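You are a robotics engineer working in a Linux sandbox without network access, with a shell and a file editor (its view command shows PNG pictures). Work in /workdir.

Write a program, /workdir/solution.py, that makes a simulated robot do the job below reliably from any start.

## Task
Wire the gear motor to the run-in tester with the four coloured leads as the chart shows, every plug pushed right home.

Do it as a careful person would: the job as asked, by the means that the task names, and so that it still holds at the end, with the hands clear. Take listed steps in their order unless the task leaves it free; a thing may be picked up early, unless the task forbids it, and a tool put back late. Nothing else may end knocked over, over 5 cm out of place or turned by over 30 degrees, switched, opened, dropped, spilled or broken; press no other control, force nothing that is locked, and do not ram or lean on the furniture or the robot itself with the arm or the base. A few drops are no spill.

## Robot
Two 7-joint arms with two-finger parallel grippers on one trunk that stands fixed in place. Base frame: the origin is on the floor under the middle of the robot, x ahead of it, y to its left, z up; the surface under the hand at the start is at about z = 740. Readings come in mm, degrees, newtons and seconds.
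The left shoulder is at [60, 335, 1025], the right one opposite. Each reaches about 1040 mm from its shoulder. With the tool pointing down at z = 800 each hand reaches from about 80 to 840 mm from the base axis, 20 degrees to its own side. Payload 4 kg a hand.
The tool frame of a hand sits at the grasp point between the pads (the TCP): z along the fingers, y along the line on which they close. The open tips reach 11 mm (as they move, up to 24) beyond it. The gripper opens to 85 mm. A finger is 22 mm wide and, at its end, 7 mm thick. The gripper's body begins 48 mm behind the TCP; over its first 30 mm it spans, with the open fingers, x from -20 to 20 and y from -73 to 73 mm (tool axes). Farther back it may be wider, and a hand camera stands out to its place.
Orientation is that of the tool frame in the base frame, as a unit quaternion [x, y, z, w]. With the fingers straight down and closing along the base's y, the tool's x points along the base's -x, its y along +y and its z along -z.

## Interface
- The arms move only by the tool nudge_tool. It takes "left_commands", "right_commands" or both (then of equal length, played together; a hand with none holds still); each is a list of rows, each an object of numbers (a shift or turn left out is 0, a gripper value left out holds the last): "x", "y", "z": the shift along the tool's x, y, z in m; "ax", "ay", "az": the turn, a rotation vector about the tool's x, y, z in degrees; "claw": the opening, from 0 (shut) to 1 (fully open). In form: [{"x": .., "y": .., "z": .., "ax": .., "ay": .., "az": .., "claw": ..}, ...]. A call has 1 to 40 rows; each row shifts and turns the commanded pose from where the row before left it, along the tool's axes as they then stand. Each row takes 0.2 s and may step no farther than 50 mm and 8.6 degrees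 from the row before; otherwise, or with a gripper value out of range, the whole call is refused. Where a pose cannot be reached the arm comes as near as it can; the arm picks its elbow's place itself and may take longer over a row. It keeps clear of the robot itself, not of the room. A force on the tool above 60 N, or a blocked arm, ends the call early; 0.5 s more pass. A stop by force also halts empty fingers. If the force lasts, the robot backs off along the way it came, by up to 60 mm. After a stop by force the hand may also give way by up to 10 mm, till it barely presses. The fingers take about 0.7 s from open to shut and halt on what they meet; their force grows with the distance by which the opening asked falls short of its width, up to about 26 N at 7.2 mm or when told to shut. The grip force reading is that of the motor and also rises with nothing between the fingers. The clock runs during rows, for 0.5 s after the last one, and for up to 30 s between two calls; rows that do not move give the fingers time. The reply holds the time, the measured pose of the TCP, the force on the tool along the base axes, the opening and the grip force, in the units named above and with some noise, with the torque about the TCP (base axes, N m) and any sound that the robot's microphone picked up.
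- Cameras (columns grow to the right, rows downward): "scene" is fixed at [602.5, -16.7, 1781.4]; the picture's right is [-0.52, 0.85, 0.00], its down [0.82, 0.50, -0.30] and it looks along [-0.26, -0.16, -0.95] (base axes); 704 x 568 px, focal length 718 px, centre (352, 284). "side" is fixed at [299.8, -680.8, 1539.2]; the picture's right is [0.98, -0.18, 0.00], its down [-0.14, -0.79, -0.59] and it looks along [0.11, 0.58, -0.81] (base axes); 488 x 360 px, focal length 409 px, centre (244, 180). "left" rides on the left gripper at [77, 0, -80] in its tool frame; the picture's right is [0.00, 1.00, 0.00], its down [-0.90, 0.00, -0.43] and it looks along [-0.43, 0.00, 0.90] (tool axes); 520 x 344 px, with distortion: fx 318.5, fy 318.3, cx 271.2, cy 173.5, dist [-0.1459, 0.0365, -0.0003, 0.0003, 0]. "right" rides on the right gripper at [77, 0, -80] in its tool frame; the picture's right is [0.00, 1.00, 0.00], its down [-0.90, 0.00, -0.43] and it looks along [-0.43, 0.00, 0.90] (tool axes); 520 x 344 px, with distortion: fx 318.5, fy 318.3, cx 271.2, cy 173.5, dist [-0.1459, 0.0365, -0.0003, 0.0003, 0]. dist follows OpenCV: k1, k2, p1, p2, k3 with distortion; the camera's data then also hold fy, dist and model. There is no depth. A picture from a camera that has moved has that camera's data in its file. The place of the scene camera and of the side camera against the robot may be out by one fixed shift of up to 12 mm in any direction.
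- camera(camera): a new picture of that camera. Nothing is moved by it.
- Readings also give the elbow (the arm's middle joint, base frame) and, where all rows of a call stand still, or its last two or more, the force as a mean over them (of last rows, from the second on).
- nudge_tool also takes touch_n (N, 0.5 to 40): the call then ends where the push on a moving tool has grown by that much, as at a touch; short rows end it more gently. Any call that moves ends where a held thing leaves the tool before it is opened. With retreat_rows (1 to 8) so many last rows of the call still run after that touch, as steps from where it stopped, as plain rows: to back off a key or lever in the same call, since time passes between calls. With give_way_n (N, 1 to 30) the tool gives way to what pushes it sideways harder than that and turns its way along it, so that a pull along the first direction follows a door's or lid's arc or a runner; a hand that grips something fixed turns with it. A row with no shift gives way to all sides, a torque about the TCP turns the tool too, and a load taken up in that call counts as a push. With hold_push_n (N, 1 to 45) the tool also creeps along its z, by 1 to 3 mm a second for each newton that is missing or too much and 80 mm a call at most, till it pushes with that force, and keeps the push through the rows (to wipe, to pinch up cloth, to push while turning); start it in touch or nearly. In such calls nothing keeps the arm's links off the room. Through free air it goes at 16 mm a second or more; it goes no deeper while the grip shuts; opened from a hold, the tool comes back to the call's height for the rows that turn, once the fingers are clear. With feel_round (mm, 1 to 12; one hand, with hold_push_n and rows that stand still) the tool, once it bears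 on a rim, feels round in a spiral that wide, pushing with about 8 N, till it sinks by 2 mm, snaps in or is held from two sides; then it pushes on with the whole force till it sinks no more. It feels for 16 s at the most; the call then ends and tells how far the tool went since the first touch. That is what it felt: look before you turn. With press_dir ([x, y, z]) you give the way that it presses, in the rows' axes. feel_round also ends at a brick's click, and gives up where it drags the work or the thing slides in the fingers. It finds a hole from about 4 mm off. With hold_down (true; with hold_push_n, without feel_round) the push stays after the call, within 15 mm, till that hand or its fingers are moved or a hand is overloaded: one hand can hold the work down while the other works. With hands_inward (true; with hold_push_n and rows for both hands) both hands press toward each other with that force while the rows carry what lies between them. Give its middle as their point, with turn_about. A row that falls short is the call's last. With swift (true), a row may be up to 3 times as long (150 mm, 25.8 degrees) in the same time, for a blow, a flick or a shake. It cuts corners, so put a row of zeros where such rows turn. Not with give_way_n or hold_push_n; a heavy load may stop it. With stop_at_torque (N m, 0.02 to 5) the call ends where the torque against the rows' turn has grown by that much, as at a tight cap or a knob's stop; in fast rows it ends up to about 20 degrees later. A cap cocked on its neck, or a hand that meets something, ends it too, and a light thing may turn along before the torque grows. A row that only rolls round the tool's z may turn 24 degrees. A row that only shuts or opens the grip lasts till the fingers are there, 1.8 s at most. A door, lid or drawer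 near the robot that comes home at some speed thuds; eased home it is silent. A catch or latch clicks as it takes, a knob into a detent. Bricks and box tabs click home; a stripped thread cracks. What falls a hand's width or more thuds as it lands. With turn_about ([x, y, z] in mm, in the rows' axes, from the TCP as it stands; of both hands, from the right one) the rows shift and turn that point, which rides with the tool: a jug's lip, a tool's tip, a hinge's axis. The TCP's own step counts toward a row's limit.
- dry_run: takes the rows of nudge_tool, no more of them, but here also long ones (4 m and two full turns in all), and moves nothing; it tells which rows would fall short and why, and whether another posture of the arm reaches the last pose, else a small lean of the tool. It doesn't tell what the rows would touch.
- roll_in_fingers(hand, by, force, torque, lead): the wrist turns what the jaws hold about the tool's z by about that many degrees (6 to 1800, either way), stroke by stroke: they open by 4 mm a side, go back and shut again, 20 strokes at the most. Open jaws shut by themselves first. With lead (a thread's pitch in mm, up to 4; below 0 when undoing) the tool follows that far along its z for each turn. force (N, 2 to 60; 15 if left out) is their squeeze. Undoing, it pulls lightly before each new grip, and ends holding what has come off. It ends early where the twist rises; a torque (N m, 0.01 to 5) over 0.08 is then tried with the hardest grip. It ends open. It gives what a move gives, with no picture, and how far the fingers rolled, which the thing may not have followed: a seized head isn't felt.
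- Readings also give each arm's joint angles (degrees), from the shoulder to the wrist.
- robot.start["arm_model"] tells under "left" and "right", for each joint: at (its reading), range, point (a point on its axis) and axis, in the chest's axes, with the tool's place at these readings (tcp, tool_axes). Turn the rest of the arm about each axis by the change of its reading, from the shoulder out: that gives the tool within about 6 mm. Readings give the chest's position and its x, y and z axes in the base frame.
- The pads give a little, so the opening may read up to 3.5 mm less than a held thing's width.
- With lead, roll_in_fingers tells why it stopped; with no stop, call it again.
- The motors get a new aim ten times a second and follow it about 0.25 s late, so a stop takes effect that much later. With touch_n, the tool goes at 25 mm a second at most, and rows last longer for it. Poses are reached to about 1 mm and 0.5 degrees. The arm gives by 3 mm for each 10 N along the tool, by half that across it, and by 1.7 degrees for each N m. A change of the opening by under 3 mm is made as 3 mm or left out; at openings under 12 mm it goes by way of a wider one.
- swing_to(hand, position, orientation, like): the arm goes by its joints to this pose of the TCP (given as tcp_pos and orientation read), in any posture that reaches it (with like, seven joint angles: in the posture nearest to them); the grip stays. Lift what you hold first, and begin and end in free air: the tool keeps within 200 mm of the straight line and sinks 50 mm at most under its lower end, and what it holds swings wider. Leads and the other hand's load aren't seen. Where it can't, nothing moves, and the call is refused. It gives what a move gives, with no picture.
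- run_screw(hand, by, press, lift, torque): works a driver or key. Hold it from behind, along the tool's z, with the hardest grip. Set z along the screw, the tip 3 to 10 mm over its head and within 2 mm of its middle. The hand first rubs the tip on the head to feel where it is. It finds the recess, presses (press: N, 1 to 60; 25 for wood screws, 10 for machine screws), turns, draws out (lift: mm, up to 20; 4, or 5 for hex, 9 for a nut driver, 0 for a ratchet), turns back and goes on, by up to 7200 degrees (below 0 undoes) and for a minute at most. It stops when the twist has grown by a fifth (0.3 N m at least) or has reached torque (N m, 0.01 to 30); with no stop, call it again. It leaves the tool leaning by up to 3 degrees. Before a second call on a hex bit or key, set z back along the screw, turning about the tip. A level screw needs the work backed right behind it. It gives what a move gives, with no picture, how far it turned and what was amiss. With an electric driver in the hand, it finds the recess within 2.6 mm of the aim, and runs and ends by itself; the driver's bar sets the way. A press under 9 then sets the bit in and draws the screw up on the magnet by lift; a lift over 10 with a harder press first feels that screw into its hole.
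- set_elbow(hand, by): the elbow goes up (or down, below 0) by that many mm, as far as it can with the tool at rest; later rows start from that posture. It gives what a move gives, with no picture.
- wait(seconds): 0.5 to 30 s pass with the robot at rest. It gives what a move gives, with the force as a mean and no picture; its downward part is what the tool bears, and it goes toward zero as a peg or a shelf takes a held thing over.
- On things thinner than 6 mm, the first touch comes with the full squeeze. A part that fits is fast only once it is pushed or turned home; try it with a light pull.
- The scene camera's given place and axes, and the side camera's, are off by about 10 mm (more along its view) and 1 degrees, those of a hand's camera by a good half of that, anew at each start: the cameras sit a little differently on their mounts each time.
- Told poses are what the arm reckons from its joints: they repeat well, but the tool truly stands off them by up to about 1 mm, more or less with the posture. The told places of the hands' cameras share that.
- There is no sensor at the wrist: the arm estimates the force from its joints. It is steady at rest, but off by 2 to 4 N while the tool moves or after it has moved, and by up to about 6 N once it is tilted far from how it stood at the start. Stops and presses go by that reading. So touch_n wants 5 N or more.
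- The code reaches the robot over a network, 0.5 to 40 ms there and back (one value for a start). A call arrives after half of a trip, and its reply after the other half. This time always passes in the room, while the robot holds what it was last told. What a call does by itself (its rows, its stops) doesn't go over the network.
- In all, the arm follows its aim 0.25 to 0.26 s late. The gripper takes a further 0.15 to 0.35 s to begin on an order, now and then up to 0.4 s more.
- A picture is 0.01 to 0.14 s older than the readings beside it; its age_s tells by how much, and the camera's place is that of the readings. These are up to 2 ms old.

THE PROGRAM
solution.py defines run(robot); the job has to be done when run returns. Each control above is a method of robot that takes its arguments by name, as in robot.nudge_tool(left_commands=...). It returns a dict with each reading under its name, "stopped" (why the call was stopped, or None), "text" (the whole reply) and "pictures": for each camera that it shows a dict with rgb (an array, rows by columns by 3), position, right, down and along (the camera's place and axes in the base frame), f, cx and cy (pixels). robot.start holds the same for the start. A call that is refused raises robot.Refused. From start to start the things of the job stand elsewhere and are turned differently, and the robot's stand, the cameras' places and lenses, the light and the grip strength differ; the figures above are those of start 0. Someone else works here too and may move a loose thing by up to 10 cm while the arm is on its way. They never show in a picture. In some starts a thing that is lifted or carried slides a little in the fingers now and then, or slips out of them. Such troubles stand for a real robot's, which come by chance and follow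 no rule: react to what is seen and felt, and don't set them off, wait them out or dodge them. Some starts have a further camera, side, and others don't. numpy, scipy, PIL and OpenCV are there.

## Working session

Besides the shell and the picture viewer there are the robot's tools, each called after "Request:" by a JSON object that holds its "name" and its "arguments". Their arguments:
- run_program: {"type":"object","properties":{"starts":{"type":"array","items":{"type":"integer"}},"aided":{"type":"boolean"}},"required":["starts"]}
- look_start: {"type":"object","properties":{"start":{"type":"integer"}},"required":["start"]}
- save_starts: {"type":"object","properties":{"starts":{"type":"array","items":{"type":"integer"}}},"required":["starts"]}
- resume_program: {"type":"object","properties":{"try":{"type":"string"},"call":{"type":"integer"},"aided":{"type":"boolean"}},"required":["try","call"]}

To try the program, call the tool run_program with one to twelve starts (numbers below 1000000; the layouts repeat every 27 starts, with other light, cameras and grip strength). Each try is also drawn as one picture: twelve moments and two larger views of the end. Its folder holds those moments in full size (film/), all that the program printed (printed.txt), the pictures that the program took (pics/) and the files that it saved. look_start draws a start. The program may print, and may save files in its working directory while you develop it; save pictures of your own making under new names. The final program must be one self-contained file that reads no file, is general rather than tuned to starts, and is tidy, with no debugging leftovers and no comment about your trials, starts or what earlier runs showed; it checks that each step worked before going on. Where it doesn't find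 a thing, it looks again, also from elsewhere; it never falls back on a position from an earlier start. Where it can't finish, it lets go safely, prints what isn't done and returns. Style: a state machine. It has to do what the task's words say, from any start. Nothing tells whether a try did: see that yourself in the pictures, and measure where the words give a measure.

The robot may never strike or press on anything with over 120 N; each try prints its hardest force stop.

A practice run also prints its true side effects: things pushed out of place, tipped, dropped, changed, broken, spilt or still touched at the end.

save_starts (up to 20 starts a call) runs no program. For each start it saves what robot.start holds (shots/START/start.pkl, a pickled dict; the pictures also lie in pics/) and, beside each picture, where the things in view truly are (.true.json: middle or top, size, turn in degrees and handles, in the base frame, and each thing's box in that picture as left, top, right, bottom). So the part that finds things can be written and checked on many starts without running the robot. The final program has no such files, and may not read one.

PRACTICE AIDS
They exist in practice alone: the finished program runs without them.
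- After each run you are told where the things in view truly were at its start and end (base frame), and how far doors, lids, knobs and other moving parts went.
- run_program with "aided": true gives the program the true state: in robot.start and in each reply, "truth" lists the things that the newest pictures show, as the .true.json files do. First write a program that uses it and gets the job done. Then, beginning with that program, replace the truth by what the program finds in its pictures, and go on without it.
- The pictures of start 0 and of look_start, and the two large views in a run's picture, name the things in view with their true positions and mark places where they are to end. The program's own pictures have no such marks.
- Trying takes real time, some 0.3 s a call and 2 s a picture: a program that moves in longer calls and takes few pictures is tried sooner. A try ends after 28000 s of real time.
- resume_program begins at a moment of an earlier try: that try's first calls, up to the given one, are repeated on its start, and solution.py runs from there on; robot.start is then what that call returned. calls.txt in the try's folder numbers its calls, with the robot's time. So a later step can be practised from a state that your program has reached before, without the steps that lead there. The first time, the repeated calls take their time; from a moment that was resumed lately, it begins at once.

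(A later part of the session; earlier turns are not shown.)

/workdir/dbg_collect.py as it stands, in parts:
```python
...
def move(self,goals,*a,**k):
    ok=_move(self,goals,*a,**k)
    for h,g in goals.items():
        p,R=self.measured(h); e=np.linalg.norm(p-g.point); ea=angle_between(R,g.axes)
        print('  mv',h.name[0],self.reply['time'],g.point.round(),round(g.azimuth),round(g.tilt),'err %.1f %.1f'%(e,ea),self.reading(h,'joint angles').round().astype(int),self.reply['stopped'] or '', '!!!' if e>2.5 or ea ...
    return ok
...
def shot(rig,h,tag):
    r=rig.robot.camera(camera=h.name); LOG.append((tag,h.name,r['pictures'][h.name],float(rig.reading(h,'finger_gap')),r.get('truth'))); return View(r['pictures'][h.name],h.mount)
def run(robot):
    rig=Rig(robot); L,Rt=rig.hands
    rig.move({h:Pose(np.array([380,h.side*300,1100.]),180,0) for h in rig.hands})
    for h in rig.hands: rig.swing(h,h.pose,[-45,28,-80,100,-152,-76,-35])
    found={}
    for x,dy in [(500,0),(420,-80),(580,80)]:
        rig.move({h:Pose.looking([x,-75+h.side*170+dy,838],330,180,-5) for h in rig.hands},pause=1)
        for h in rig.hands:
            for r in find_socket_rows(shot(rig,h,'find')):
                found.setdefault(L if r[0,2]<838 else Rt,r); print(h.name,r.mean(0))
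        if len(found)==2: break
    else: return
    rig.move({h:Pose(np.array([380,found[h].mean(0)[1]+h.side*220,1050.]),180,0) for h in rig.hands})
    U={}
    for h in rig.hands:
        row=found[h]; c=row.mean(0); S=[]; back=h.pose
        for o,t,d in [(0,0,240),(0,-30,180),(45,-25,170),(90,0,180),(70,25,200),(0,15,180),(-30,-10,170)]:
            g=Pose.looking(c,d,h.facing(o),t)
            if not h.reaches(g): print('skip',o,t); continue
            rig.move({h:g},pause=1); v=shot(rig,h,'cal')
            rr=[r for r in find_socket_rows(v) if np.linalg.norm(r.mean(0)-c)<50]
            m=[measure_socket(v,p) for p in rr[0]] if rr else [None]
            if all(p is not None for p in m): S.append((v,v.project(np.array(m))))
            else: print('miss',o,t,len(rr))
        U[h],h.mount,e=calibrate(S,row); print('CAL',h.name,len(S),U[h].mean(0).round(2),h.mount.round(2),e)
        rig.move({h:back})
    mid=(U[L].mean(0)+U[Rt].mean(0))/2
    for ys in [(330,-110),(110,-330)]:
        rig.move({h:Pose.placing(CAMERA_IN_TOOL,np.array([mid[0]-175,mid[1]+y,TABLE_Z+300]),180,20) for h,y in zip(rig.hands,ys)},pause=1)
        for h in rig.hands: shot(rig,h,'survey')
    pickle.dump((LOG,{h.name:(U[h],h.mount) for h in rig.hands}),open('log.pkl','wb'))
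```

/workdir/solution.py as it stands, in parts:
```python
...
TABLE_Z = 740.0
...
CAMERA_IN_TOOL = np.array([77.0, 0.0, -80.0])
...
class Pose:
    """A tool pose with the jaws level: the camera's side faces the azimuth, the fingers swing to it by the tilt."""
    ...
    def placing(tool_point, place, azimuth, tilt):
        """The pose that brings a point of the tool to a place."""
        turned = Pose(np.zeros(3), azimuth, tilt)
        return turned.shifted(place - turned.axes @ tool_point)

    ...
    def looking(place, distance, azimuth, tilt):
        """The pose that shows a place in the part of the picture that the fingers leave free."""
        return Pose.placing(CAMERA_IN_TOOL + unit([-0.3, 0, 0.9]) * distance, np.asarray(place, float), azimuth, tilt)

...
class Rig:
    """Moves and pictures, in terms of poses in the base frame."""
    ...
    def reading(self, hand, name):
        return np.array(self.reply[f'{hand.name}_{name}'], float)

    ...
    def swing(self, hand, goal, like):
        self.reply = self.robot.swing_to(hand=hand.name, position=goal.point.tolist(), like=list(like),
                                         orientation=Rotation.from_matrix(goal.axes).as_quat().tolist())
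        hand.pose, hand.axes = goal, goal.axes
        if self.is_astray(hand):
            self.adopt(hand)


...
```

View /workdir/tmp/a.png

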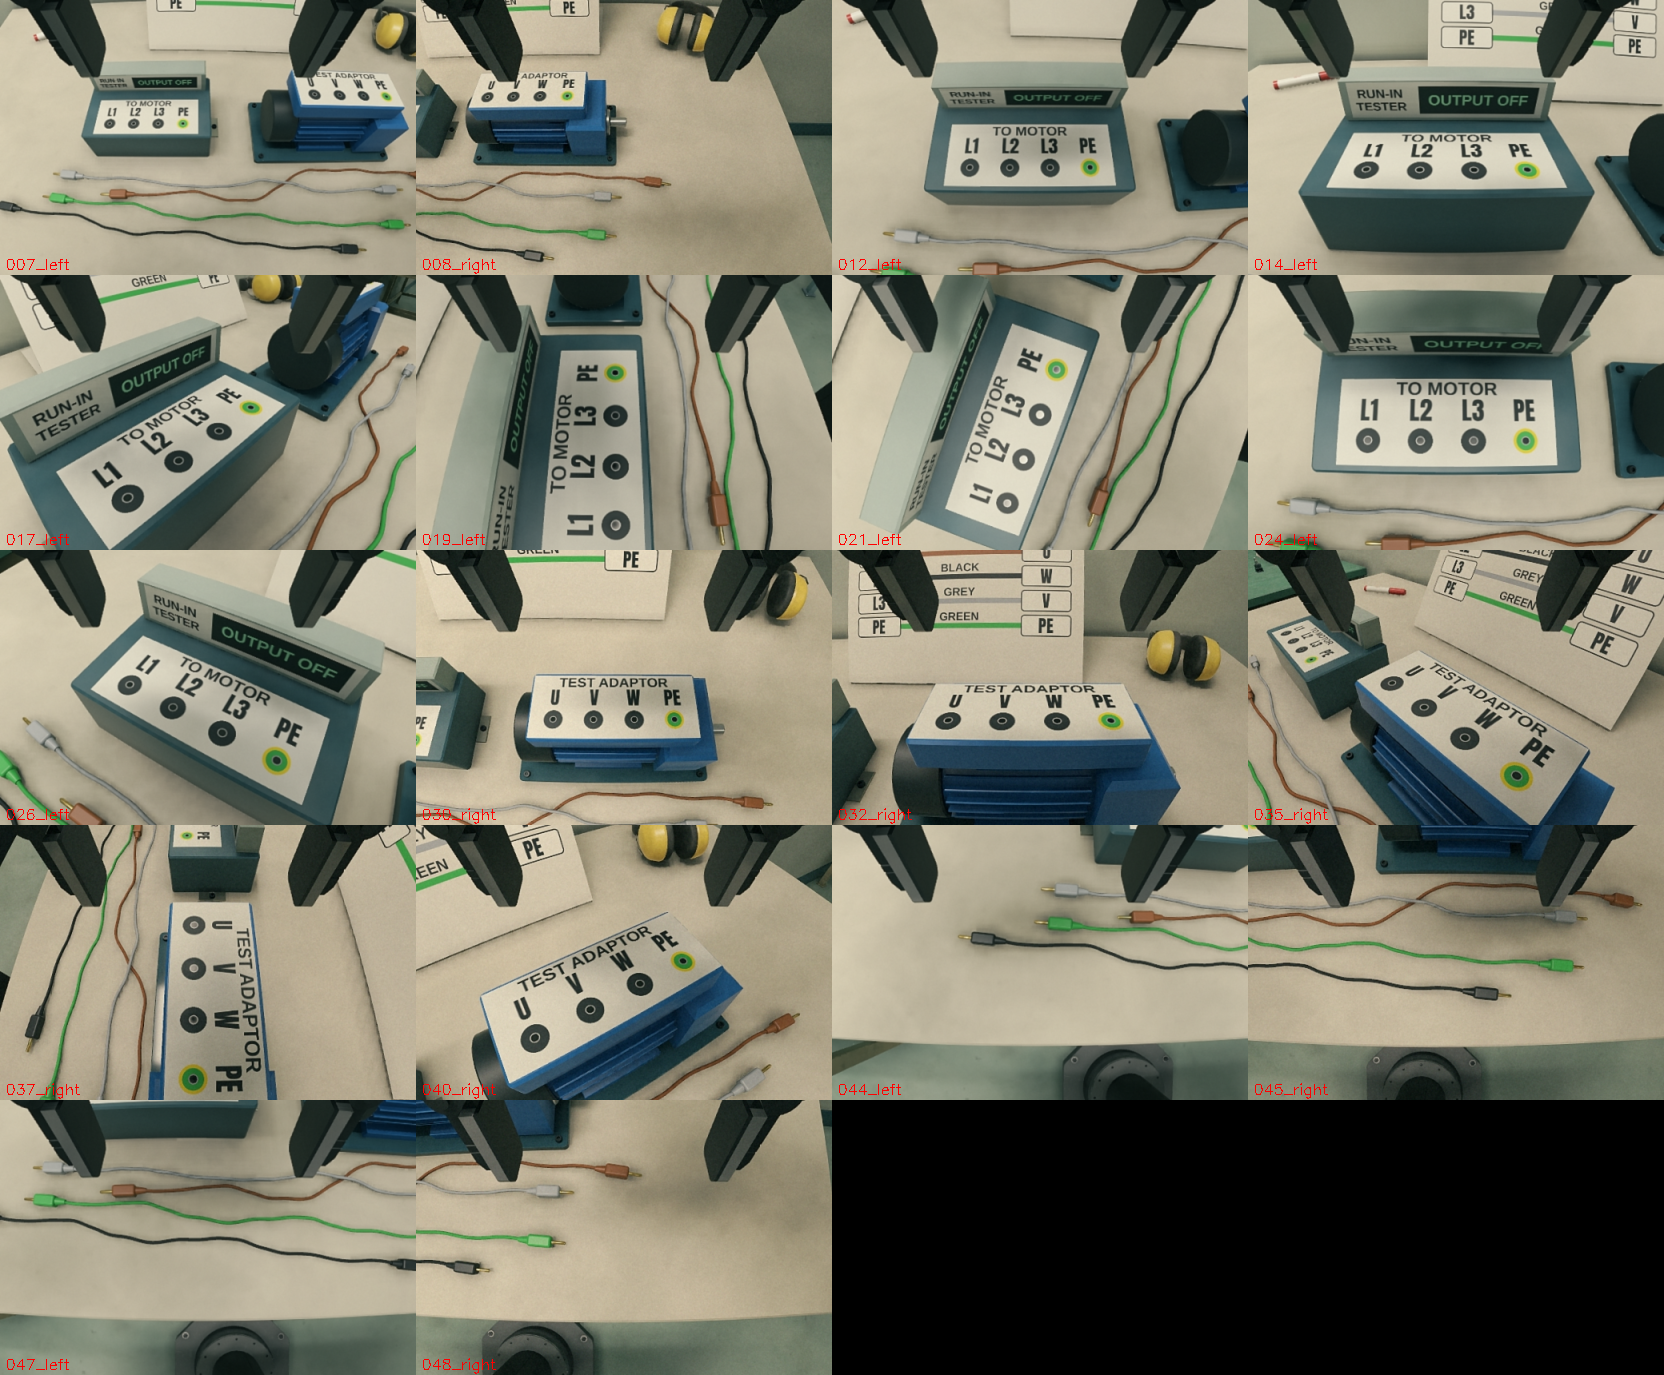

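```bash
cd /workdir && python - <<'E'
s=open('dbg_collect.py').read()
s=s.replace("(90,0,180)","(90,0,205)")
s=s.replace("""    for ys in [(330,-110),(110,-330)]:
        rig.move({h:Pose.placing(CAMERA_IN_TOOL,np.array([mid[0]-175,mid[1]+y,TABLE_Z+300]),180,20) for h,y in zip(rig.hands,ys)},pause=1)
""","""    rig.move({h:Pose.looking([mid[0]+200,mid[1]+h.side*140,880],420,180,-42) for h in rig.hands},pause=1)
    for h in rig.hands: shot(rig,h,'chart')
    for ys in [(330,-110),(110,-330)]:
        rig.move({h:Pose.placing(CAMERA_IN_TOOL,np.array([mid[0]-160,mid[1]+y,TABLE_Z+320]),180,13) for h,y in zip(rig.hands,ys)},pause=1)
""")
s=s.replace("        print('  mv'","        if e>2.5 or ea>1.3 or not ok: print('  mv'")
s=s.replace("; print(h.name,r.mean(0))","")
open('dbg_collect.py','w').write(s)
E
cat src/*.py dbg_collect.py > solution.py
```

```text
(no output)
```

Request:
{"name": "run_program", "arguments": {"starts": [27,28,29,30,31,32,33,34,35], "aided": true}}

```text
start 27: the program crashed; ended at 15 s after 3 calls; force stops 0; side effects: none; picture: runs/011_start27/film.png
truly, at the start (base frame, mm): brown test lead middle [365.0, -110.0, 743.0]; brown test plug middle [377.0, 160.0, 747.0], turned -37.0 degrees; brown test plug middle [375.0, -381.0, 747.0], turned 110.0 degrees; black test lead middle [283.0, -146.0, 743.0]; black test plug middle [276.0, 127.0, 747.0], turned 87.0 degrees; black test plug middle [293.0, -419.0, 747.0], turned 97.0 degrees; grey test lead middle [365.0, 56.0, 743.0]; grey test plug middle [308.0, 321.0, 747.0], turned 76.0 degrees; grey test plug middle [404.0, -209.0, 747.0], turned 27.0 degrees; green test lead middle [298.0, -63.0, 743.0]; green test plug middle [298.0, 210.0, 747.0], turned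 80.0 degrees; green test plug middle [297.0, -336.0, 747.0], turned 94.0 degrees; wiring chart middle [741.0, -103.0, 873.0], turned -72.0 degrees
truly, at the end (base frame, mm): brown test lead middle [365.0, -110.0, 743.0]; brown test plug middle [377.0, 160.0, 747.0], turned -37.0 degrees; brown test plug middle [375.0, -381.0, 747.0], turned 110.0 degrees; black test lead middle [283.0, -146.0, 743.0]; black test plug middle [276.0, 127.0, 747.0], turned 87.0 degrees; black test plug middle [293.0, -419.0, 747.0], turned 97.0 degrees; grey test lead middle [365.0, 56.0, 743.0]; grey test plug middle [308.0, 321.0, 747.0], turned 76.0 degrees; grey test plug middle [404.0, -209.0, 747.0], turned 27.0 degrees; green test lead middle [298.0, -63.0, 743.0]; green test plug middle [298.0, 210.0, 747.0], turned 80.0 degrees; green test plug middle [297.0, -336.0, 747.0], turned 94.0 degrees
Traceback (most recent call last):
  File "solution.py", line 343, in run
    for h in rig.hands: rig.swing(h,h.pose,[-45,28,-80,100,-152,-76,-35])
                        ~~~~~~~~~^^^^^^^^^^^^^^^^^^^^^^^^^^^^^^^^^^^^^^^^
  File "solution.py", line 321, in swing
    self.reply = self.robot.swing_to(hand=hand.name, position=goal.point.tolist(), like=list(like),
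                 ~~~~~~~~~~~~~~~~~~~^^^^^^^^^^^^^^^^^^^^^^^^^^^^^^^^^^^^^^^^^^^^^^^^^^^^^^^^^^^^^^^
Refused: it found no way there; nothing moved

start 28: the program crashed; ended at 15 s after 3 calls; force stops 0; side effects: none; picture: runs/011_start28/film.png
truly, at the start (base frame, mm): brown test lead middle [364.0, 37.0, 743.0]; brown test plug middle [381.0, 309.0, 747.0], turned 1.0 degrees; brown test plug middle [347.0, -234.0, 747.0], turned 96.0 degrees; black test lead middle [378.0, -180.0, 743.0]; black test plug middle [386.0, 91.0, 747.0], turned 88.0 degrees; black test plug middle [367.0, -453.0, 747.0], turned 98.0 degrees; grey test lead middle [400.0, -91.0, 744.0]; grey test plug middle [429.0, 180.0, 747.0], turned 29.0 degrees; grey test plug middle [357.0, -359.0, 749.0], turned 174.0 degrees; green test lead middle [375.0, -191.0, 745.0]; green test plug middle [335.0, 74.0, 747.0], turned 36.0 degrees; green test plug middle [437.0, -454.0, 747.0], turned 123.0 degrees; wiring chart middle [726.0, -98.0, 873.0], turned -78.0 degrees
truly, at the end (base frame, mm): brown test lead middle [364.0, 37.0, 743.0]; brown test plug middle [381.0, 309.0, 747.0], turned 1.0 degrees; brown test plug middle [347.0, -234.0, 747.0], turned 96.0 degrees; black test lead middle [378.0, -180.0, 743.0]; black test plug middle [386.0, 91.0, 747.0], turned 88.0 degrees; black test plug middle [367.0, -453.0, 747.0], turned 98.0 degrees; grey test lead middle [400.0, -91.0, 744.0]; grey test plug middle [429.0, 180.0, 747.0], turned 29.0 degrees; grey test plug middle [357.0, -359.0, 749.0], turned 174.0 degrees; green test lead middle [375.0, -191.0, 745.0]; green test plug middle [335.0, 74.0, 747.0], turned 36.0 degrees; green test plug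 middle [437.0, -454.0, 747.0], turned 123.0 degrees
Traceback (most recent call last):
  File "solution.py", line 343, in run
    for h in rig.hands: rig.swing(h,h.pose,[-45,28,-80,100,-152,-76,-35])
                        ~~~~~~~~~^^^^^^^^^^^^^^^^^^^^^^^^^^^^^^^^^^^^^^^^
  File "solution.py", line 321, in swing
    self.reply = self.robot.swing_to(hand=hand.name, position=goal.point.tolist(), like=list(like),
                 ~~~~~~~~~~~~~~~~~~~^^^^^^^^^^^^^^^^^^^^^^^^^^^^^^^^^^^^^^^^^^^^^^^^^^^^^^^^^^^^^^^
Refused: it found no way there; nothing moved

start 29: the program crashed; ended at 16 s after 3 calls; force stops 0; side effects: none; picture: runs/011_start29/film.png
truly, at the start (base frame, mm): brown test lead middle [404.0, -39.0, 743.0]; brown test plug middle [443.0, 231.0, 747.0], turned 53.0 degrees; brown test plug middle [366.0, -310.0, 747.0], turned -98.0 degrees; black test lead middle [331.0, -50.0, 743.0]; black test plug middle [372.0, 219.0, 747.0], turned 73.0 degrees; black test plug middle [289.0, -320.0, 747.0], turned 86.0 degrees; grey test lead middle [431.0, 37.0, 743.0]; grey test plug middle [468.0, 308.0, 747.0], turned 77.0 degrees; grey test plug middle [390.0, -234.0, 747.0], turned 76.0 degrees; green test lead middle [366.0, -176.0, 743.0]; green test plug middle [344.0, 95.0, 747.0], turned 52.0 degrees; green test plug middle [390.0, -448.0, 747.0], turned 77.0 degrees; wiring chart middle [706.0, -84.0, 873.0], turned -89.0 degrees
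truly, at the end (base frame, mm): brown test lead middle [404.0, -39.0, 743.0]; brown test plug middle [443.0, 231.0, 747.0], turned 53.0 degrees; brown test plug middle [366.0, -310.0, 747.0], turned -98.0 degrees; black test lead middle [331.0, -50.0, 743.0]; black test plug middle [372.0, 219.0, 747.0], turned 73.0 degrees; black test plug middle [289.0, -320.0, 747.0], turned 86.0 degrees; grey test lead middle [431.0, 37.0, 743.0]; grey test plug middle [468.0, 308.0, 747.0], turned 77.0 degrees; grey test plug middle [390.0, -234.0, 747.0], turned 76.0 degrees; green test lead middle [366.0, -176.0, 743.0]; green test plug middle [344.0, 95.0, 747.0], turned 52.0 degrees; green test plug middle [390.0, -448.0, 747.0], turned 77.0 degrees
Traceback (most recent call last):
  File "solution.py", line 343, in run
    for h in rig.hands: rig.swing(h,h.pose,[-45,28,-80,100,-152,-76,-35])
                        ~~~~~~~~~^^^^^^^^^^^^^^^^^^^^^^^^^^^^^^^^^^^^^^^^
  File "solution.py", line 321, in swing
    self.reply = self.robot.swing_to(hand=hand.name, position=goal.point.tolist(), like=list(like),
                 ~~~~~~~~~~~~~~~~~~~^^^^^^^^^^^^^^^^^^^^^^^^^^^^^^^^^^^^^^^^^^^^^^^^^^^^^^^^^^^^^^^
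Refused: it found no way there; nothing moved

start 30: the program crashed; ended at 13 s after 3 calls; force stops 0; side effects: none; picture: runs/011_start30/film.png
truly, at the start (base frame, mm): brown test lead middle [366.0, 41.0, 743.0]; brown test plug middle [365.0, 314.0, 747.0], turned 75.0 degrees; brown test plug middle [366.0, -232.0, 747.0], turned 95.0 degrees; black test lead middle [347.0, -135.0, 743.0]; black test plug middle [345.0, 137.0, 747.0], turned 75.0 degrees; black test plug middle [349.0, -409.0, 747.0], turned 96.0 degrees; grey test lead middle [408.0, 12.0, 745.0]; grey test plug middle [411.0, 284.0, 747.0], turned 71.0 degrees; grey test plug middle [399.0, -259.0, 747.0], turned -65.0 degrees; green test lead middle [411.0, -62.0, 743.0]; green test plug middle [434.0, 207.0, 747.0], turned 83.0 degrees; green test plug middle [380.0, -332.0, 747.0], turned 68.0 degrees; wiring chart middle [753.0, -105.0, 873.0], turned -82.0 degrees
truly, at the end (base frame, mm): brown test lead middle [366.0, 41.0, 743.0]; brown test plug middle [365.0, 314.0, 747.0], turned 75.0 degrees; brown test plug middle [366.0, -232.0, 747.0], turned 95.0 degrees; black test lead middle [347.0, -135.0, 743.0]; black test plug middle [345.0, 137.0, 747.0], turned 75.0 degrees; black test plug middle [349.0, -409.0, 747.0], turned 96.0 degrees; grey test lead middle [408.0, 12.0, 745.0]; grey test plug middle [411.0, 284.0, 747.0], turned 71.0 degrees; grey test plug middle [399.0, -259.0, 747.0], turned -65.0 degrees; green test lead middle [411.0, -62.0, 743.0]; green test plug middle [434.0, 207.0, 747.0], turned 83.0 degrees; green test plug middle [380.0, -332.0, 747.0], turned 68.0 degrees
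Traceback (most recent call last):
  File "solution.py", line 343, in run
    for h in rig.hands: rig.swing(h,h.pose,[-45,28,-80,100,-152,-76,-35])
                        ~~~~~~~~~^^^^^^^^^^^^^^^^^^^^^^^^^^^^^^^^^^^^^^^^
  File "solution.py", line 321, in swing
    self.reply = self.robot.swing_to(hand=hand.name, position=goal.point.tolist(), like=list(like),
                 ~~~~~~~~~~~~~~~~~~~^^^^^^^^^^^^^^^^^^^^^^^^^^^^^^^^^^^^^^^^^^^^^^^^^^^^^^^^^^^^^^^
Refused: it found no way there; nothing moved

start 31: the program crashed; ended at 2 s after 2 calls; force stops 0; side effects: none; picture: runs/011_start31/film.png
truly, at the start (base frame, mm): brown test lead middle [375.0, 15.0, 744.0]; brown test plug middle [371.0, 283.0, 747.0], turned 83.0 degrees; brown test plug middle [297.0, -237.0, 747.0], turned 46.0 degrees; black test lead middle [369.0, -193.0, 743.0]; black test plug middle [401.0, 75.0, 747.0], turned 85.0 degrees; black test plug middle [311.0, -460.0, 747.0], turned 83.0 degrees; grey test lead middle [350.0, 44.0, 743.0]; grey test plug middle [285.0, 309.0, 747.0], turned 112.0 degrees; grey test plug middle [400.0, -223.0, 747.0], turned -43.0 degrees; green test lead middle [423.0, -123.0, 743.0]; green test plug middle [432.0, 150.0, 747.0], turned 75.0 degrees; green test plug middle [411.0, -396.0, 747.0], turned 93.0 degrees; wiring chart middle [738.0, -82.0, 873.0], turned -100.0 degrees
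truly, at the end (base frame, mm): brown test lead middle [375.0, 15.0, 744.0]; brown test plug middle [371.0, 283.0, 747.0], turned 83.0 degrees; brown test plug middle [297.0, -237.0, 747.0], turned 46.0 degrees; black test lead middle [369.0, -193.0, 743.0]; black test plug middle [401.0, 75.0, 747.0], turned 85.0 degrees; black test plug middle [311.0, -460.0, 747.0], turned 83.0 degrees; grey test lead middle [350.0, 44.0, 743.0]; grey test plug middle [285.0, 309.0, 747.0], turned 112.0 degrees; grey test plug middle [400.0, -223.0, 747.0], turned -43.0 degrees; green test lead middle [423.0, -123.0, 743.0]; green test plug middle [432.0, 150.0, 747.0], turned 75.0 degrees; green test plug middle [411.0, -396.0, 747.0], turned 93.0 degrees
Traceback (most recent call last):
  File "solution.py", line 343, in run
    for h in rig.hands: rig.swing(h,h.pose,[-45,28,-80,100,-152,-76,-35])
                        ~~~~~~~~~^^^^^^^^^^^^^^^^^^^^^^^^^^^^^^^^^^^^^^^^
  File "solution.py", line 321, in swing
    self.reply = self.robot.swing_to(hand=hand.name, position=goal.point.tolist(), like=list(like),
                 ~~~~~~~~~~~~~~~~~~~^^^^^^^^^^^^^^^^^^^^^^^^^^^^^^^^^^^^^^^^^^^^^^^^^^^^^^^^^^^^^^^
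Refused: it found no way there; nothing moved

start 32: the program crashed; ended at 18 s after 3 calls; force stops 0; side effects: none; picture: runs/011_start32/film.png
truly, at the start (base frame, mm): brown test lead middle [259.0, -34.0, 743.0]; brown test plug middle [272.0, 239.0, 747.0], turned 72.0 degrees; brown test plug middle [246.0, -306.0, 747.0], turned 92.0 degrees; black test lead middle [327.0, -24.0, 744.0]; black test plug middle [347.0, 247.0, 747.0], turned 92.0 degrees; black test plug middle [336.0, -291.0, 747.0], turned -26.0 degrees; grey test lead middle [346.0, -125.0, 744.0]; grey test plug middle [302.0, 136.0, 747.0], turned -66.0 degrees; grey test plug middle [329.0, -391.0, 747.0], turned 150.0 degrees; green test lead middle [328.0, -150.0, 743.0]; green test plug middle [288.0, 113.0, 747.0], turned 52.0 degrees; green test plug middle [368.0, -412.0, 747.0], turned 64.0 degrees; wiring chart middle [688.0, -200.0, 873.0], turned -101.0 degrees
truly, at the end (base frame, mm): brown test lead middle [259.0, -34.0, 743.0]; brown test plug middle [272.0, 239.0, 747.0], turned 72.0 degrees; brown test plug middle [246.0, -306.0, 747.0], turned 92.0 degrees; black test lead middle [327.0, -24.0, 744.0]; black test plug middle [347.0, 247.0, 747.0], turned 92.0 degrees; black test plug middle [336.0, -291.0, 747.0], turned -26.0 degrees; grey test lead middle [346.0, -125.0, 744.0]; grey test plug middle [302.0, 136.0, 747.0], turned -66.0 degrees; grey test plug middle [329.0, -391.0, 747.0], turned 150.0 degrees; green test lead middle [328.0, -150.0, 743.0]; green test plug middle [288.0, 113.0, 747.0], turned 52.0 degrees; green test plug middle [368.0, -412.0, 747.0], turned 64.0 degrees; wiring chart middle [688.0, -200.0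, 873.0], turned -101.0 degrees
Traceback (most recent call last):
  File "solution.py", line 343, in run
    for h in rig.hands: rig.swing(h,h.pose,[-45,28,-80,100,-152,-76,-35])
                        ~~~~~~~~~^^^^^^^^^^^^^^^^^^^^^^^^^^^^^^^^^^^^^^^^
  File "solution.py", line 321, in swing
    self.reply = self.robot.swing_to(hand=hand.name, position=goal.point.tolist(), like=list(like),
                 ~~~~~~~~~~~~~~~~~~~^^^^^^^^^^^^^^^^^^^^^^^^^^^^^^^^^^^^^^^^^^^^^^^^^^^^^^^^^^^^^^^
Refused: it found no way there; nothing moved

start 33: the program ran to its end; ended at 88 s after 46 calls; force stops 0; side effects: none; picture: runs/011_start33/film.png
truly, at the start (base frame, mm): brown test lead middle [320.0, -94.0, 743.0]; brown test plug middle [315.0, 179.0, 747.0], turned 77.0 degrees; brown test plug middle [325.0, -367.0, 747.0], turned 96.0 degrees; black test lead middle [228.0, -48.0, 743.0]; black test plug middle [218.0, 225.0, 747.0], turned 78.0 degrees; black test plug middle [239.0, -321.0, 747.0], turned 97.0 degrees; grey test lead middle [373.0, -84.0, 743.0]; grey test plug middle [389.0, 189.0, 747.0], turned 80.0 degrees; grey test plug middle [357.0, -356.0, 747.0], turned 78.0 degrees; green test lead middle [271.0, -92.0, 743.0]; green test plug middle [254.0, 181.0, 747.0], turned 79.0 degrees; green test plug middle [288.0, -364.0, 747.0], turned 98.0 degrees; wiring chart middle [677.0, -160.0, 873.0], turned -76.0 degrees; ear defenders middle [755.0, -525.0, 781.0], turned -110.0 degrees
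truly, at the end (base frame, mm): brown test lead middle [320.0, -94.0, 743.0]; brown test plug middle [315.0, 179.0, 747.0], turned 77.0 degrees; brown test plug middle [325.0, -367.0, 747.0], turned 96.0 degrees; black test lead middle [228.0, -48.0, 743.0]; black test plug middle [218.0, 225.0, 747.0], turned 78.0 degrees; black test plug middle [239.0, -321.0, 747.0], turned 97.0 degrees; grey test lead middle [373.0, -84.0, 743.0]; grey test plug middle [389.0, 189.0, 747.0], turned 80.0 degrees; grey test plug middle [357.0, -356.0, 747.0], turned 78.0 degrees; green test lead middle [271.0, -92.0, 743.0]; green test plug middle [254.0, 181.0, 747.0], turned 79.0 degrees; green test plug middle [288.0, -364.0, 747.0], turned 98.0 degrees; wiring chart middle [677.0, -160.0, 873.0], turned -76.0 degrees; ear defenders middle [755.0, -525.0, 781.0], turned -110.0 degrees
CAL left 7 [428.45  75.43 809.94] [-2.49 -2.52 -3.46 -0.58 -0.05 -0.12] 0.2461889993455783
CAL right 7 [ 441.44 -225.79  867.97] [  1.57  -0.95 -11.7   -0.29  -0.32   1.16] 0.2786811885796498

start 34: the program crashed; ended at 16 s after 3 calls; force stops 0; side effects: none; picture: runs/011_start34/film.png
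truly, at the start (base frame, mm): brown test lead middle [360.0, 30.0, 743.0]; brown test plug middle [352.0, 303.0, 747.0], turned 85.0 degrees; brown test plug middle [367.0, -243.0, 747.0], turned 96.0 degrees; black test lead middle [271.0, -140.0, 743.0]; black test plug middle [275.0, 133.0, 747.0], turned 82.0 degrees; black test plug middle [260.0, -413.0, 747.0], turned 91.0 degrees; grey test lead middle [294.0, 56.0, 743.0]; grey test plug middle [289.0, 329.0, 747.0], turned 85.0 degrees; grey test plug middle [300.0, -217.0, 747.0], turned 83.0 degrees; green test lead middle [348.0, -100.0, 743.0]; green test plug middle [342.0, 173.0, 747.0], turned 74.0 degrees; green test plug middle [355.0, -373.0, 747.0], turned 96.0 degrees; wiring chart middle [739.0, -140.0, 873.0], turned -96.0 degrees
truly, at the end (base frame, mm): brown test lead middle [360.0, 30.0, 743.0]; brown test plug middle [352.0, 303.0, 747.0], turned 85.0 degrees; brown test plug middle [367.0, -243.0, 747.0], turned 96.0 degrees; black test lead middle [271.0, -140.0, 743.0]; black test plug middle [275.0, 133.0, 747.0], turned 82.0 degrees; black test plug middle [260.0, -413.0, 747.0], turned 91.0 degrees; grey test lead middle [294.0, 56.0, 743.0]; grey test plug middle [289.0, 329.0, 747.0], turned 85.0 degrees; grey test plug middle [300.0, -217.0, 747.0], turned 83.0 degrees; green test lead middle [348.0, -100.0, 743.0]; green test plug middle [342.0, 173.0, 747.0], turned 74.0 degrees; green test plug middle [355.0, -373.0, 747.0], turned 96.0 degrees
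Traceback (most recent call last):
  File "solution.py", line 343, in run
    for h in rig.hands: rig.swing(h,h.pose,[-45,28,-80,100,-152,-76,-35])
                        ~~~~~~~~~^^^^^^^^^^^^^^^^^^^^^^^^^^^^^^^^^^^^^^^^
  File "solution.py", line 321, in swing
    self.reply = self.robot.swing_to(hand=hand.name, position=goal.point.tolist(), like=list(like),
                 ~~~~~~~~~~~~~~~~~~~^^^^^^^^^^^^^^^^^^^^^^^^^^^^^^^^^^^^^^^^^^^^^^^^^^^^^^^^^^^^^^^
Refused: it found no way there; nothing moved

start 35: the program crashed; ended at 15 s after 3 calls; force stops 0; side effects: none; picture: runs/011_start35/film.png
truly, at the start (base frame, mm): brown test lead middle [399.0, -148.0, 744.0]; brown test plug middle [376.0, 120.0, 747.0], turned 73.0 degrees; brown test plug middle [448.0, -416.0, 747.0], turned 61.0 degrees; black test lead middle [319.0, -50.0, 743.0]; black test plug middle [357.0, 221.0, 747.0], turned 68.0 degrees; black test plug middle [281.0, -320.0, 747.0], turned 87.0 degrees; grey test lead middle [408.0, -27.0, 744.0]; grey test plug middle [430.0, 243.0, 747.0], turned -180.0 degrees; grey test plug middle [403.0, -297.0, 747.0], turned -38.0 degrees; green test lead middle [393.0, -146.0, 743.0]; green test plug middle [448.0, 118.0, 747.0], turned 116.0 degrees; green test plug middle [335.0, -412.0, 747.0], turned 17.0 degrees; wiring chart middle [744.0, 53.0, 873.0], turned -90.0 degrees
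truly, at the end (base frame, mm): brown test lead middle [399.0, -148.0, 744.0]; brown test plug middle [376.0, 120.0, 747.0], turned 73.0 degrees; brown test plug middle [448.0, -416.0, 747.0], turned 61.0 degrees; black test lead middle [319.0, -50.0, 743.0]; black test plug middle [357.0, 221.0, 747.0], turned 68.0 degrees; black test plug middle [281.0, -320.0, 747.0], turned 87.0 degrees; grey test lead middle [408.0, -27.0, 744.0]; grey test plug middle [430.0, 243.0, 747.0], turned -180.0 degrees; grey test plug middle [403.0, -297.0, 747.0], turned -38.0 degrees; green test lead middle [393.0, -146.0, 743.0]; green test plug middle [448.0, 118.0, 747.0], turned 116.0 degrees; green test plug middle [335.0, -412.0, 747.0], turned 17.0 degrees
Traceback (most recent call last):
  File "solution.py", line 343, in run
    for h in rig.hands: rig.swing(h,h.pose,[-45,28,-80,100,-152,-76,-35])
                        ~~~~~~~~~^^^^^^^^^^^^^^^^^^^^^^^^^^^^^^^^^^^^^^^^
  File "solution.py", line 321, in swing
    self.reply = self.robot.swing_to(hand=hand.name, position=goal.point.tolist(), like=list(like),
                 ~~~~~~~~~~~~~~~~~~~^^^^^^^^^^^^^^^^^^^^^^^^^^^^^^^^^^^^^^^^^^^^^^^^^^^^^^^^^^^^^^^
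Refused: it found no way there; nothing moved
```

```bash
cd /workdir && cut -c1-200 runs/006_start6/printed.txt; cat runs/011_start27/calls.txt | cut -c1-300; cat t4.py t5.py
```

```text
 l 64.8 None [315.3, 160.3, 894.7] [0.696, 0.697, 0.125, -0.121] q [2, 42, -70, 113, -134, -80, -4] F [0.2, 0.1, 0.4] g 27.3 0.0
 l 66.4 None [316.3, 161.0, 789.8] [0.625, 0.629, 0.327, -0.327] q [33, 69, -44, 95, -130, -99, -14] F [1.6, 0.0, 1.0] g 27.3 0.0

touch l 70.3 stopped in row 17 (left hand): the force on the tool changed by as much as was asked; the commanded pose now lies on the row's line, as far along as the tool got [317.2, 160.0, 763.2] [0.
planned [315.         160.64969174 764.77650696]
 l 71.4 None [317.2, 160.0, 763.2] [0.626, 0.629, 0.327, -0.325] q [33, 72, -44, 94, -128, -98, -15] F [1.8, 0.9, 1.3] g 27.3 0.3
 l 72.2 None [314.5, 160.4, 764.8] [0.626, 0.629, 0.327, -0.325] q [33, 72, -44, 95, -129, -98, -15] F [2.0, 1.1, -0.3] g 27.3 0.0
claw l 73.5 None [314.6, 160.3, 764.9] [0.628, 0.627, 0.324, -0.328] q [33, 72, -44, 94, -129, -98, -14] F [2.1, 0.8, 0.1] g 14.0 31.8
tip [12.12319798  0.4        48.52141868]
 l 74.7 None [314.6, 140.8, 814.6] [0.628, 0.627, 0.324, -0.328] q [34, 67, -46, 92, -133, -103, -12] F [0.8, 1.6, -0.1] g 14.0 32.0
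 l 77.3 None [314.1, 99.1, 847.5] [0.571, 0.816, -0.048, 0.071] q [-11, 39, -70, 129, -122, -40, -28] F [-0.4, -0.2, -0.1] g 14.0 31.9
 r 80.5 None [325.0, -348.7, 894.9] [0.698, -0.695, 0.123, 0.123] q [-37, 33, -76, 129, -129, -70, 19] F [0.1, -0.8, 1.5] g 27.3 0.1
 r 82.0 None [325.1, -349.2, 790.3] [-0.626, 0.627, -0.326, -0.329] q [12, 64, -42, 123, -118, -87, -18] F [-1.2, -1.5, 4.0] g 27.3 0.1

touch r 86.0 stopped in row 17 (right hand): the force on the tool changed by as much as was asked; the commanded pose now lies on the row's line, as far along as the tool got [324.9, -348.9, 762.6] [
planned [ 325.         -348.64969174  764.77650696]
 r 87.2 None [324.9, -349.1, 762.6] [-0.627, 0.627, -0.326, -0.327] q [13, 68, -40, 122, -115, -86, -21] F [-0.3, -2.1, 4.1] g 27.3 0.0
 r 87.9 None [324.7, -348.1, 764.9] [-0.627, 0.627, -0.326, -0.327] q [13, 67, -40, 122, -115, -86, -20] F [-0.2, -2.5, 3.1] g 27.3 0.1
claw r 89.5 None [324.8, -348.2, 765.0] [-0.627, 0.627, -0.326, -0.328] q [13, 67, -40, 122, -115, -86, -20] F [-0.6, -2.3, 3.4] g 14.0 31.8
tip [12.09864042 -0.2        48.66069153]
 r 90.6 None [324.5, -327.8, 815.2] [0.628, -0.627, 0.326, 0.326] q [14, 60, -44, 121, -122, -90, -16] F [-0.4, -2.7, 2.6] g 14.0 31.4
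 r 93.2 None [324.4, -286.9, 846.6] [-0.574, 0.814, 0.052, 0.071] q [-56, 42, -81, 137, -124, -42, 6] F [-0.5, -2.0, 0.0] g 14.0 31.4
 l 95.9 None [328.9, 99.5, 950.2] [0.001, 0.953, 0.0, 0.302] q [22, 11, -52, 132, -117, -49, -120] F [0.6, -0.8, 0.3] g 14.0 31.9
 r 95.9 None [379.4, -198.9, 999.5] [-0.169, 0.939, 0.05, 0.297] q [-100, 16, -133, 137, -136, -26, -46] F [-1.7, -0.9, 0.7] g 14.0 31.7
1 1.5 s nudge_tool
2 15.4 s swing_to
from vis import *
import pickle,json,glob,time
np.set_printoptions(precision=0,suppress=True,linewidth=150)
U={}
for s in range(27):
    st=pickle.load(open(f'shots/{s}/start.pkl','rb')); out=[];U[s]={}
    for c in ['left','right']:
        v=View(st['pictures'][c])
        for r in find_socket_rows(v,835):
            P=place_row(v,r); d=P[0]-P[3]; m=P.mean(0)
            U[s]['T' if m[2]<840 else 'M']=(m,np.degrees(np.arctan2(-d[0],d[1])))
            out.append(f"{c[0]}{m}{np.degrees(np.arctan2(-d[0],d[1])):.0f}")
    print(s,*out)
pickle.dump(U,open('tmp/U.pkl','wb'))
from vis import *
import pickle
np.set_printoptions(precision=1,suppress=True,linewidth=150)
log=pickle.load(open('runs/003_start0/log.pkl','rb'))
st=pickle.load(open('shots/0/start.pkl','rb'))
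mounts={}
for h,idx,z in [('left',[3,4,5],810),('right',[6,7,8,11],865)]:
    obs=[]
    for p in [log[i]['pictures'][h] for i in idx]+[st['pictures'][h]]:
        v=View(p); r=find_socket_rows(v,z)
        r=[a for a in r if abs(place_row(v,a)[0,2]-z)<25]
        if r: obs.append((v,r[0]))
    def row(x): return np.array([[x[0]-np.sin(x[3]/100)*k*x[4],x[1]+np.cos(x[3]/100)*k*x[4],x[2]] for k in (1.5,.5,-.5,-1.5)])
    def res(x):
        r=[]
        for v,d in obs:
            v.remount(x[5:]); r+=list((v.project(row(x))-d).ravel())
        return np.r_[r,x[5:8]/4*.3,x[8:]/0.4*.3]
    s=least_squares(res,np.r_[490,80 if h=='left' else -220,z,0,38,np.zeros(6)]); print(len(obs),s.x,np.sqrt(np.mean(s.fun**2))); mounts[h]=s.x[5:]
ims=[]
def top(v,z,lo,hi):
    g=level_grid(lo,hi,z,0.5); im=(v.sample(g)*v.sees(g)[...,None])[::-1,::-1,::-1].astype(np.uint8).copy()
    for x in range(lo[0],hi[0],20):
        r=int((hi[0]-x)*2)-1; cv2.line(im,(0,r),(2000,r),(0,0,255),1) if x%100==0 else im[r:r+1,::6].fill(255); cv2.putText(im,str(x),(0,r),0,.35,(0,0,255))
    for y in range(lo[1],hi[1],20):
        r=int((hi[1]-y)*2)-1; cv2.line(im,(r,0),(r,2000),(0,0,255),1) if y%100==0 else im[::6,r:r+1].fill(255); cv2.putText(im,str(y),(r-12,10),0,.35,(0,0,255))
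    return im
vl=View(st['pictures']['left'],mounts['left']); vr=View(st['pictures']['right'],mounts['right'])
a=np.hstack([top(vl,810,(420,-120),(640,220)),top(vr,865,(420,-400),(640,-40))])
b=np.hstack([top(vl,740,(420,-120),(640,220)),top(vr,745,(420,-400),(640,-40))])
cv2.imwrite('tmp/a.png',np.vstack([a,b]))
```

```bash
cd /workdir && cat > dbg_flip.py <<'E'
def run(robot):
    rig=Rig(robot)
    print([rig.reading(h,'joint angles').round() for h in rig.hands])
    rig.move({h:Pose(np.array([720,h.side*330,1250.]),180,-60) for h in rig.hands})
    print(rig.reply['time'],[rig.reading(h,'joint angles').round() for h in rig.hands])
    for h in rig.hands:
        try: rig.swing(h,h.pose,[-25,20,-45,80,-130,-30,-50])
        except robot.Refused as e: print(h.name,e)
    print(rig.reply['time'],[rig.reading(h,'joint angles').round() for h in rig.hands])
    rig.move({h:Pose.looking([500,-75+h.side*170,838],330,180,-5) for h in rig.hands},pause=1)
    print(rig.reply['time'],[rig.reading(h,'joint angles').round() for h in rig.hands])
E
cat src/*.py dbg_flip.py > solution.py
```

```text
(no output)
```

Request:
{"name": "run_program", "arguments": {"starts": [27,31,30], "aided": true}}

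```text
start 27: the program ran to its end; ended at 30 s after 4 calls; force stops 0; side effects: none; picture: runs/012_start27/film.png
truly, at the start (base frame, mm): brown test lead middle [365.0, -110.0, 743.0]; brown test plug middle [377.0, 160.0, 747.0], turned -37.0 degrees; brown test plug middle [375.0, -381.0, 747.0], turned 110.0 degrees; black test lead middle [283.0, -146.0, 743.0]; black test plug middle [276.0, 127.0, 747.0], turned 87.0 degrees; black test plug middle [293.0, -419.0, 747.0], turned 97.0 degrees; grey test lead middle [365.0, 56.0, 743.0]; grey test plug middle [308.0, 321.0, 747.0], turned 76.0 degrees; grey test plug middle [404.0, -209.0, 747.0], turned 27.0 degrees; green test lead middle [298.0, -63.0, 743.0]; green test plug middle [298.0, 210.0, 747.0], turned 80.0 degrees; green test plug middle [297.0, -336.0, 747.0], turned 94.0 degrees; wiring chart middle [741.0, -103.0, 873.0], turned -72.0 degrees
truly, at the end (base frame, mm): brown test lead middle [365.0, -110.0, 743.0]; brown test plug middle [377.0, 160.0, 747.0], turned -37.0 degrees; brown test plug middle [375.0, -381.0, 747.0], turned 110.0 degrees; black test lead middle [283.0, -146.0, 743.0]; black test plug middle [276.0, 127.0, 747.0], turned 87.0 degrees; black test plug middle [293.0, -419.0, 747.0], turned 97.0 degrees; grey test lead middle [365.0, 56.0, 743.0]; grey test plug middle [308.0, 321.0, 747.0], turned 76.0 degrees; grey test plug middle [404.0, -209.0, 747.0], turned 27.0 degrees; green test lead middle [298.0, -63.0, 743.0]; green test plug middle [298.0, 210.0, 747.0], turned 80.0 degrees; green test plug middle [297.0, -336.0, 747.0], turned 94.0 degrees; wiring chart middle [741.0, -103.0, 873.0], turned -72.0 degrees
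[array([ 14.,  19., -22.,  74.,   7.,  88., 144.]), array([-50.,  35., -89.,  89.,  35.,  90., 141.])]
3.3 [array([-12.,  12., -15.,  85.,  10.,  24., 172.]), array([-50.,  30., -83.,  84.,  70.,  43., 132.])]
26.9 [array([ -39.,   18.,  -54.,   84., -139.,  -29.,  -32.]), array([ -41.,   18.,  -56.,   84., -138.,  -30.,  -31.])]
29.9 [array([  -3.,   27.,  -57.,   81., -154.,  -82.,  -54.]), array([ -34.,   19.,  -64.,   91., -160.,  -77.,  -32.])]

start 31: the program ran to its end; ended at 27 s after 4 calls; force stops 0; side effects: none; picture: runs/012_start31/film.png
truly, at the start (base frame, mm): brown test lead middle [375.0, 15.0, 744.0]; brown test plug middle [371.0, 283.0, 747.0], turned 83.0 degrees; brown test plug middle [297.0, -237.0, 747.0], turned 46.0 degrees; black test lead middle [369.0, -193.0, 743.0]; black test plug middle [401.0, 75.0, 747.0], turned 85.0 degrees; black test plug middle [311.0, -460.0, 747.0], turned 83.0 degrees; grey test lead middle [350.0, 44.0, 743.0]; grey test plug middle [285.0, 309.0, 747.0], turned 112.0 degrees; grey test plug middle [400.0, -223.0, 747.0], turned -43.0 degrees; green test lead middle [423.0, -123.0, 743.0]; green test plug middle [432.0, 150.0, 747.0], turned 75.0 degrees; green test plug middle [411.0, -396.0, 747.0], turned 93.0 degrees; wiring chart middle [738.0, -82.0, 873.0], turned -100.0 degrees
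truly, at the end (base frame, mm): brown test lead middle [375.0, 15.0, 744.0]; brown test plug middle [371.0, 283.0, 747.0], turned 83.0 degrees; brown test plug middle [297.0, -237.0, 747.0], turned 46.0 degrees; black test lead middle [369.0, -193.0, 743.0]; black test plug middle [401.0, 75.0, 747.0], turned 85.0 degrees; black test plug middle [311.0, -460.0, 747.0], turned 83.0 degrees; grey test lead middle [350.0, 44.0, 743.0]; grey test plug middle [285.0, 309.0, 747.0], turned 112.0 degrees; grey test plug middle [400.0, -223.0, 747.0], turned -43.0 degrees; green test lead middle [423.0, -123.0, 743.0]; green test plug middle [432.0, 150.0, 747.0], turned 75.0 degrees; green test plug middle [411.0, -396.0, 747.0], turned 93.0 degrees; wiring chart middle [738.0, -82.0, 873.0], turned -100.0 degrees
[array([  5.,  34., -37.,  70.,  20.,  82., 141.]), array([-51.,  24., -94.,  87.,  24.,  94., 138.])]
2.8 [array([-27.,  14., -35.,  84.,  24.,  26., 162.]), array([-50.,  28., -80.,  84.,  66.,  41., 134.])]
24.2 [array([ -39.,   18.,  -54.,   84., -140.,  -29.,  -30.]), array([ -41.,   18.,  -57.,   84., -137.,  -30.,  -32.])]
27.1 [array([  -4.,   27.,  -58.,   81., -153.,  -82.,  -54.]), array([ -34.,   18.,  -63.,   91., -161.,  -76.,  -31.])]

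start 30: the program ran to its end; ended at 27 s after 4 calls; force stops 0; side effects: none; picture: runs/012_start30/film.png
truly, at the start (base frame, mm): brown test lead middle [366.0, 41.0, 743.0]; brown test plug middle [365.0, 314.0, 747.0], turned 75.0 degrees; brown test plug middle [366.0, -232.0, 747.0], turned 95.0 degrees; black test lead middle [347.0, -135.0, 743.0]; black test plug middle [345.0, 137.0, 747.0], turned 75.0 degrees; black test plug middle [349.0, -409.0, 747.0], turned 96.0 degrees; grey test lead middle [408.0, 12.0, 745.0]; grey test plug middle [411.0, 284.0, 747.0], turned 71.0 degrees; grey test plug middle [399.0, -259.0, 747.0], turned -65.0 degrees; green test lead middle [411.0, -62.0, 743.0]; green test plug middle [434.0, 207.0, 747.0], turned 83.0 degrees; green test plug middle [380.0, -332.0, 747.0], turned 68.0 degrees; wiring chart middle [753.0, -105.0, 873.0], turned -82.0 degrees
truly, at the end (base frame, mm): brown test lead middle [366.0, 41.0, 743.0]; brown test plug middle [365.0, 314.0, 747.0], turned 75.0 degrees; brown test plug middle [366.0, -232.0, 747.0], turned 95.0 degrees; black test lead middle [347.0, -135.0, 743.0]; black test plug middle [345.0, 137.0, 747.0], turned 75.0 degrees; black test plug middle [349.0, -409.0, 747.0], turned 96.0 degrees; grey test lead middle [408.0, 12.0, 745.0]; grey test plug middle [411.0, 284.0, 747.0], turned 71.0 degrees; grey test plug middle [399.0, -259.0, 747.0], turned -65.0 degrees; green test lead middle [411.0, -62.0, 743.0]; green test plug middle [434.0, 207.0, 747.0], turned 83.0 degrees; green test plug middle [380.0, -332.0, 747.0], turned 68.0 degrees; wiring chart middle [753.0, -105.0, 873.0], turned -82.0 degrees
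[array([  4.,   8., -16.,  89.,   2.,  84., 159.]), array([-19.,  19., -57.,  89.,  16.,  81., 141.])]
2.7 [array([ -8.,  11., -10.,  85.,   6.,  24., 175.]), array([-35.,  16., -47.,  84.,  35.,  28., 153.])]
23.7 [array([ -39.,   18.,  -54.,   84., -139.,  -29.,  -31.]), array([ -40.,   18.,  -56.,   84., -137.,  -29.,  -32.])]
26.6 [array([  -3.,   26.,  -57.,   81., -154.,  -81.,  -54.]), array([ -34.,   18.,  -64.,   91., -161.,  -76.,  -31.])]
```

```bash
cd /workdir && python - <<'E'
s=open('dbg_collect.py').read()
s=s.replace("""    rig.move({h:Pose(np.array([380,h.side*300,1100.]),180,0) for h in rig.hands})
    for h in rig.hands: rig.swing(h,h.pose,[-45,28,-80,100,-152,-76,-35])
""","""    rig.move({h:Pose(np.array([710,h.side*330+50,1250.]),192,-60) for h in rig.hands})
    for h in rig.hands: rig.swing(h,h.pose,[-25,20,-45,80,-130,-30,-50])
""")
open('dbg_collect.py','w').write(s)
E
cat src/*.py dbg_collect.py > solution.py
```

```text
(no output)
```

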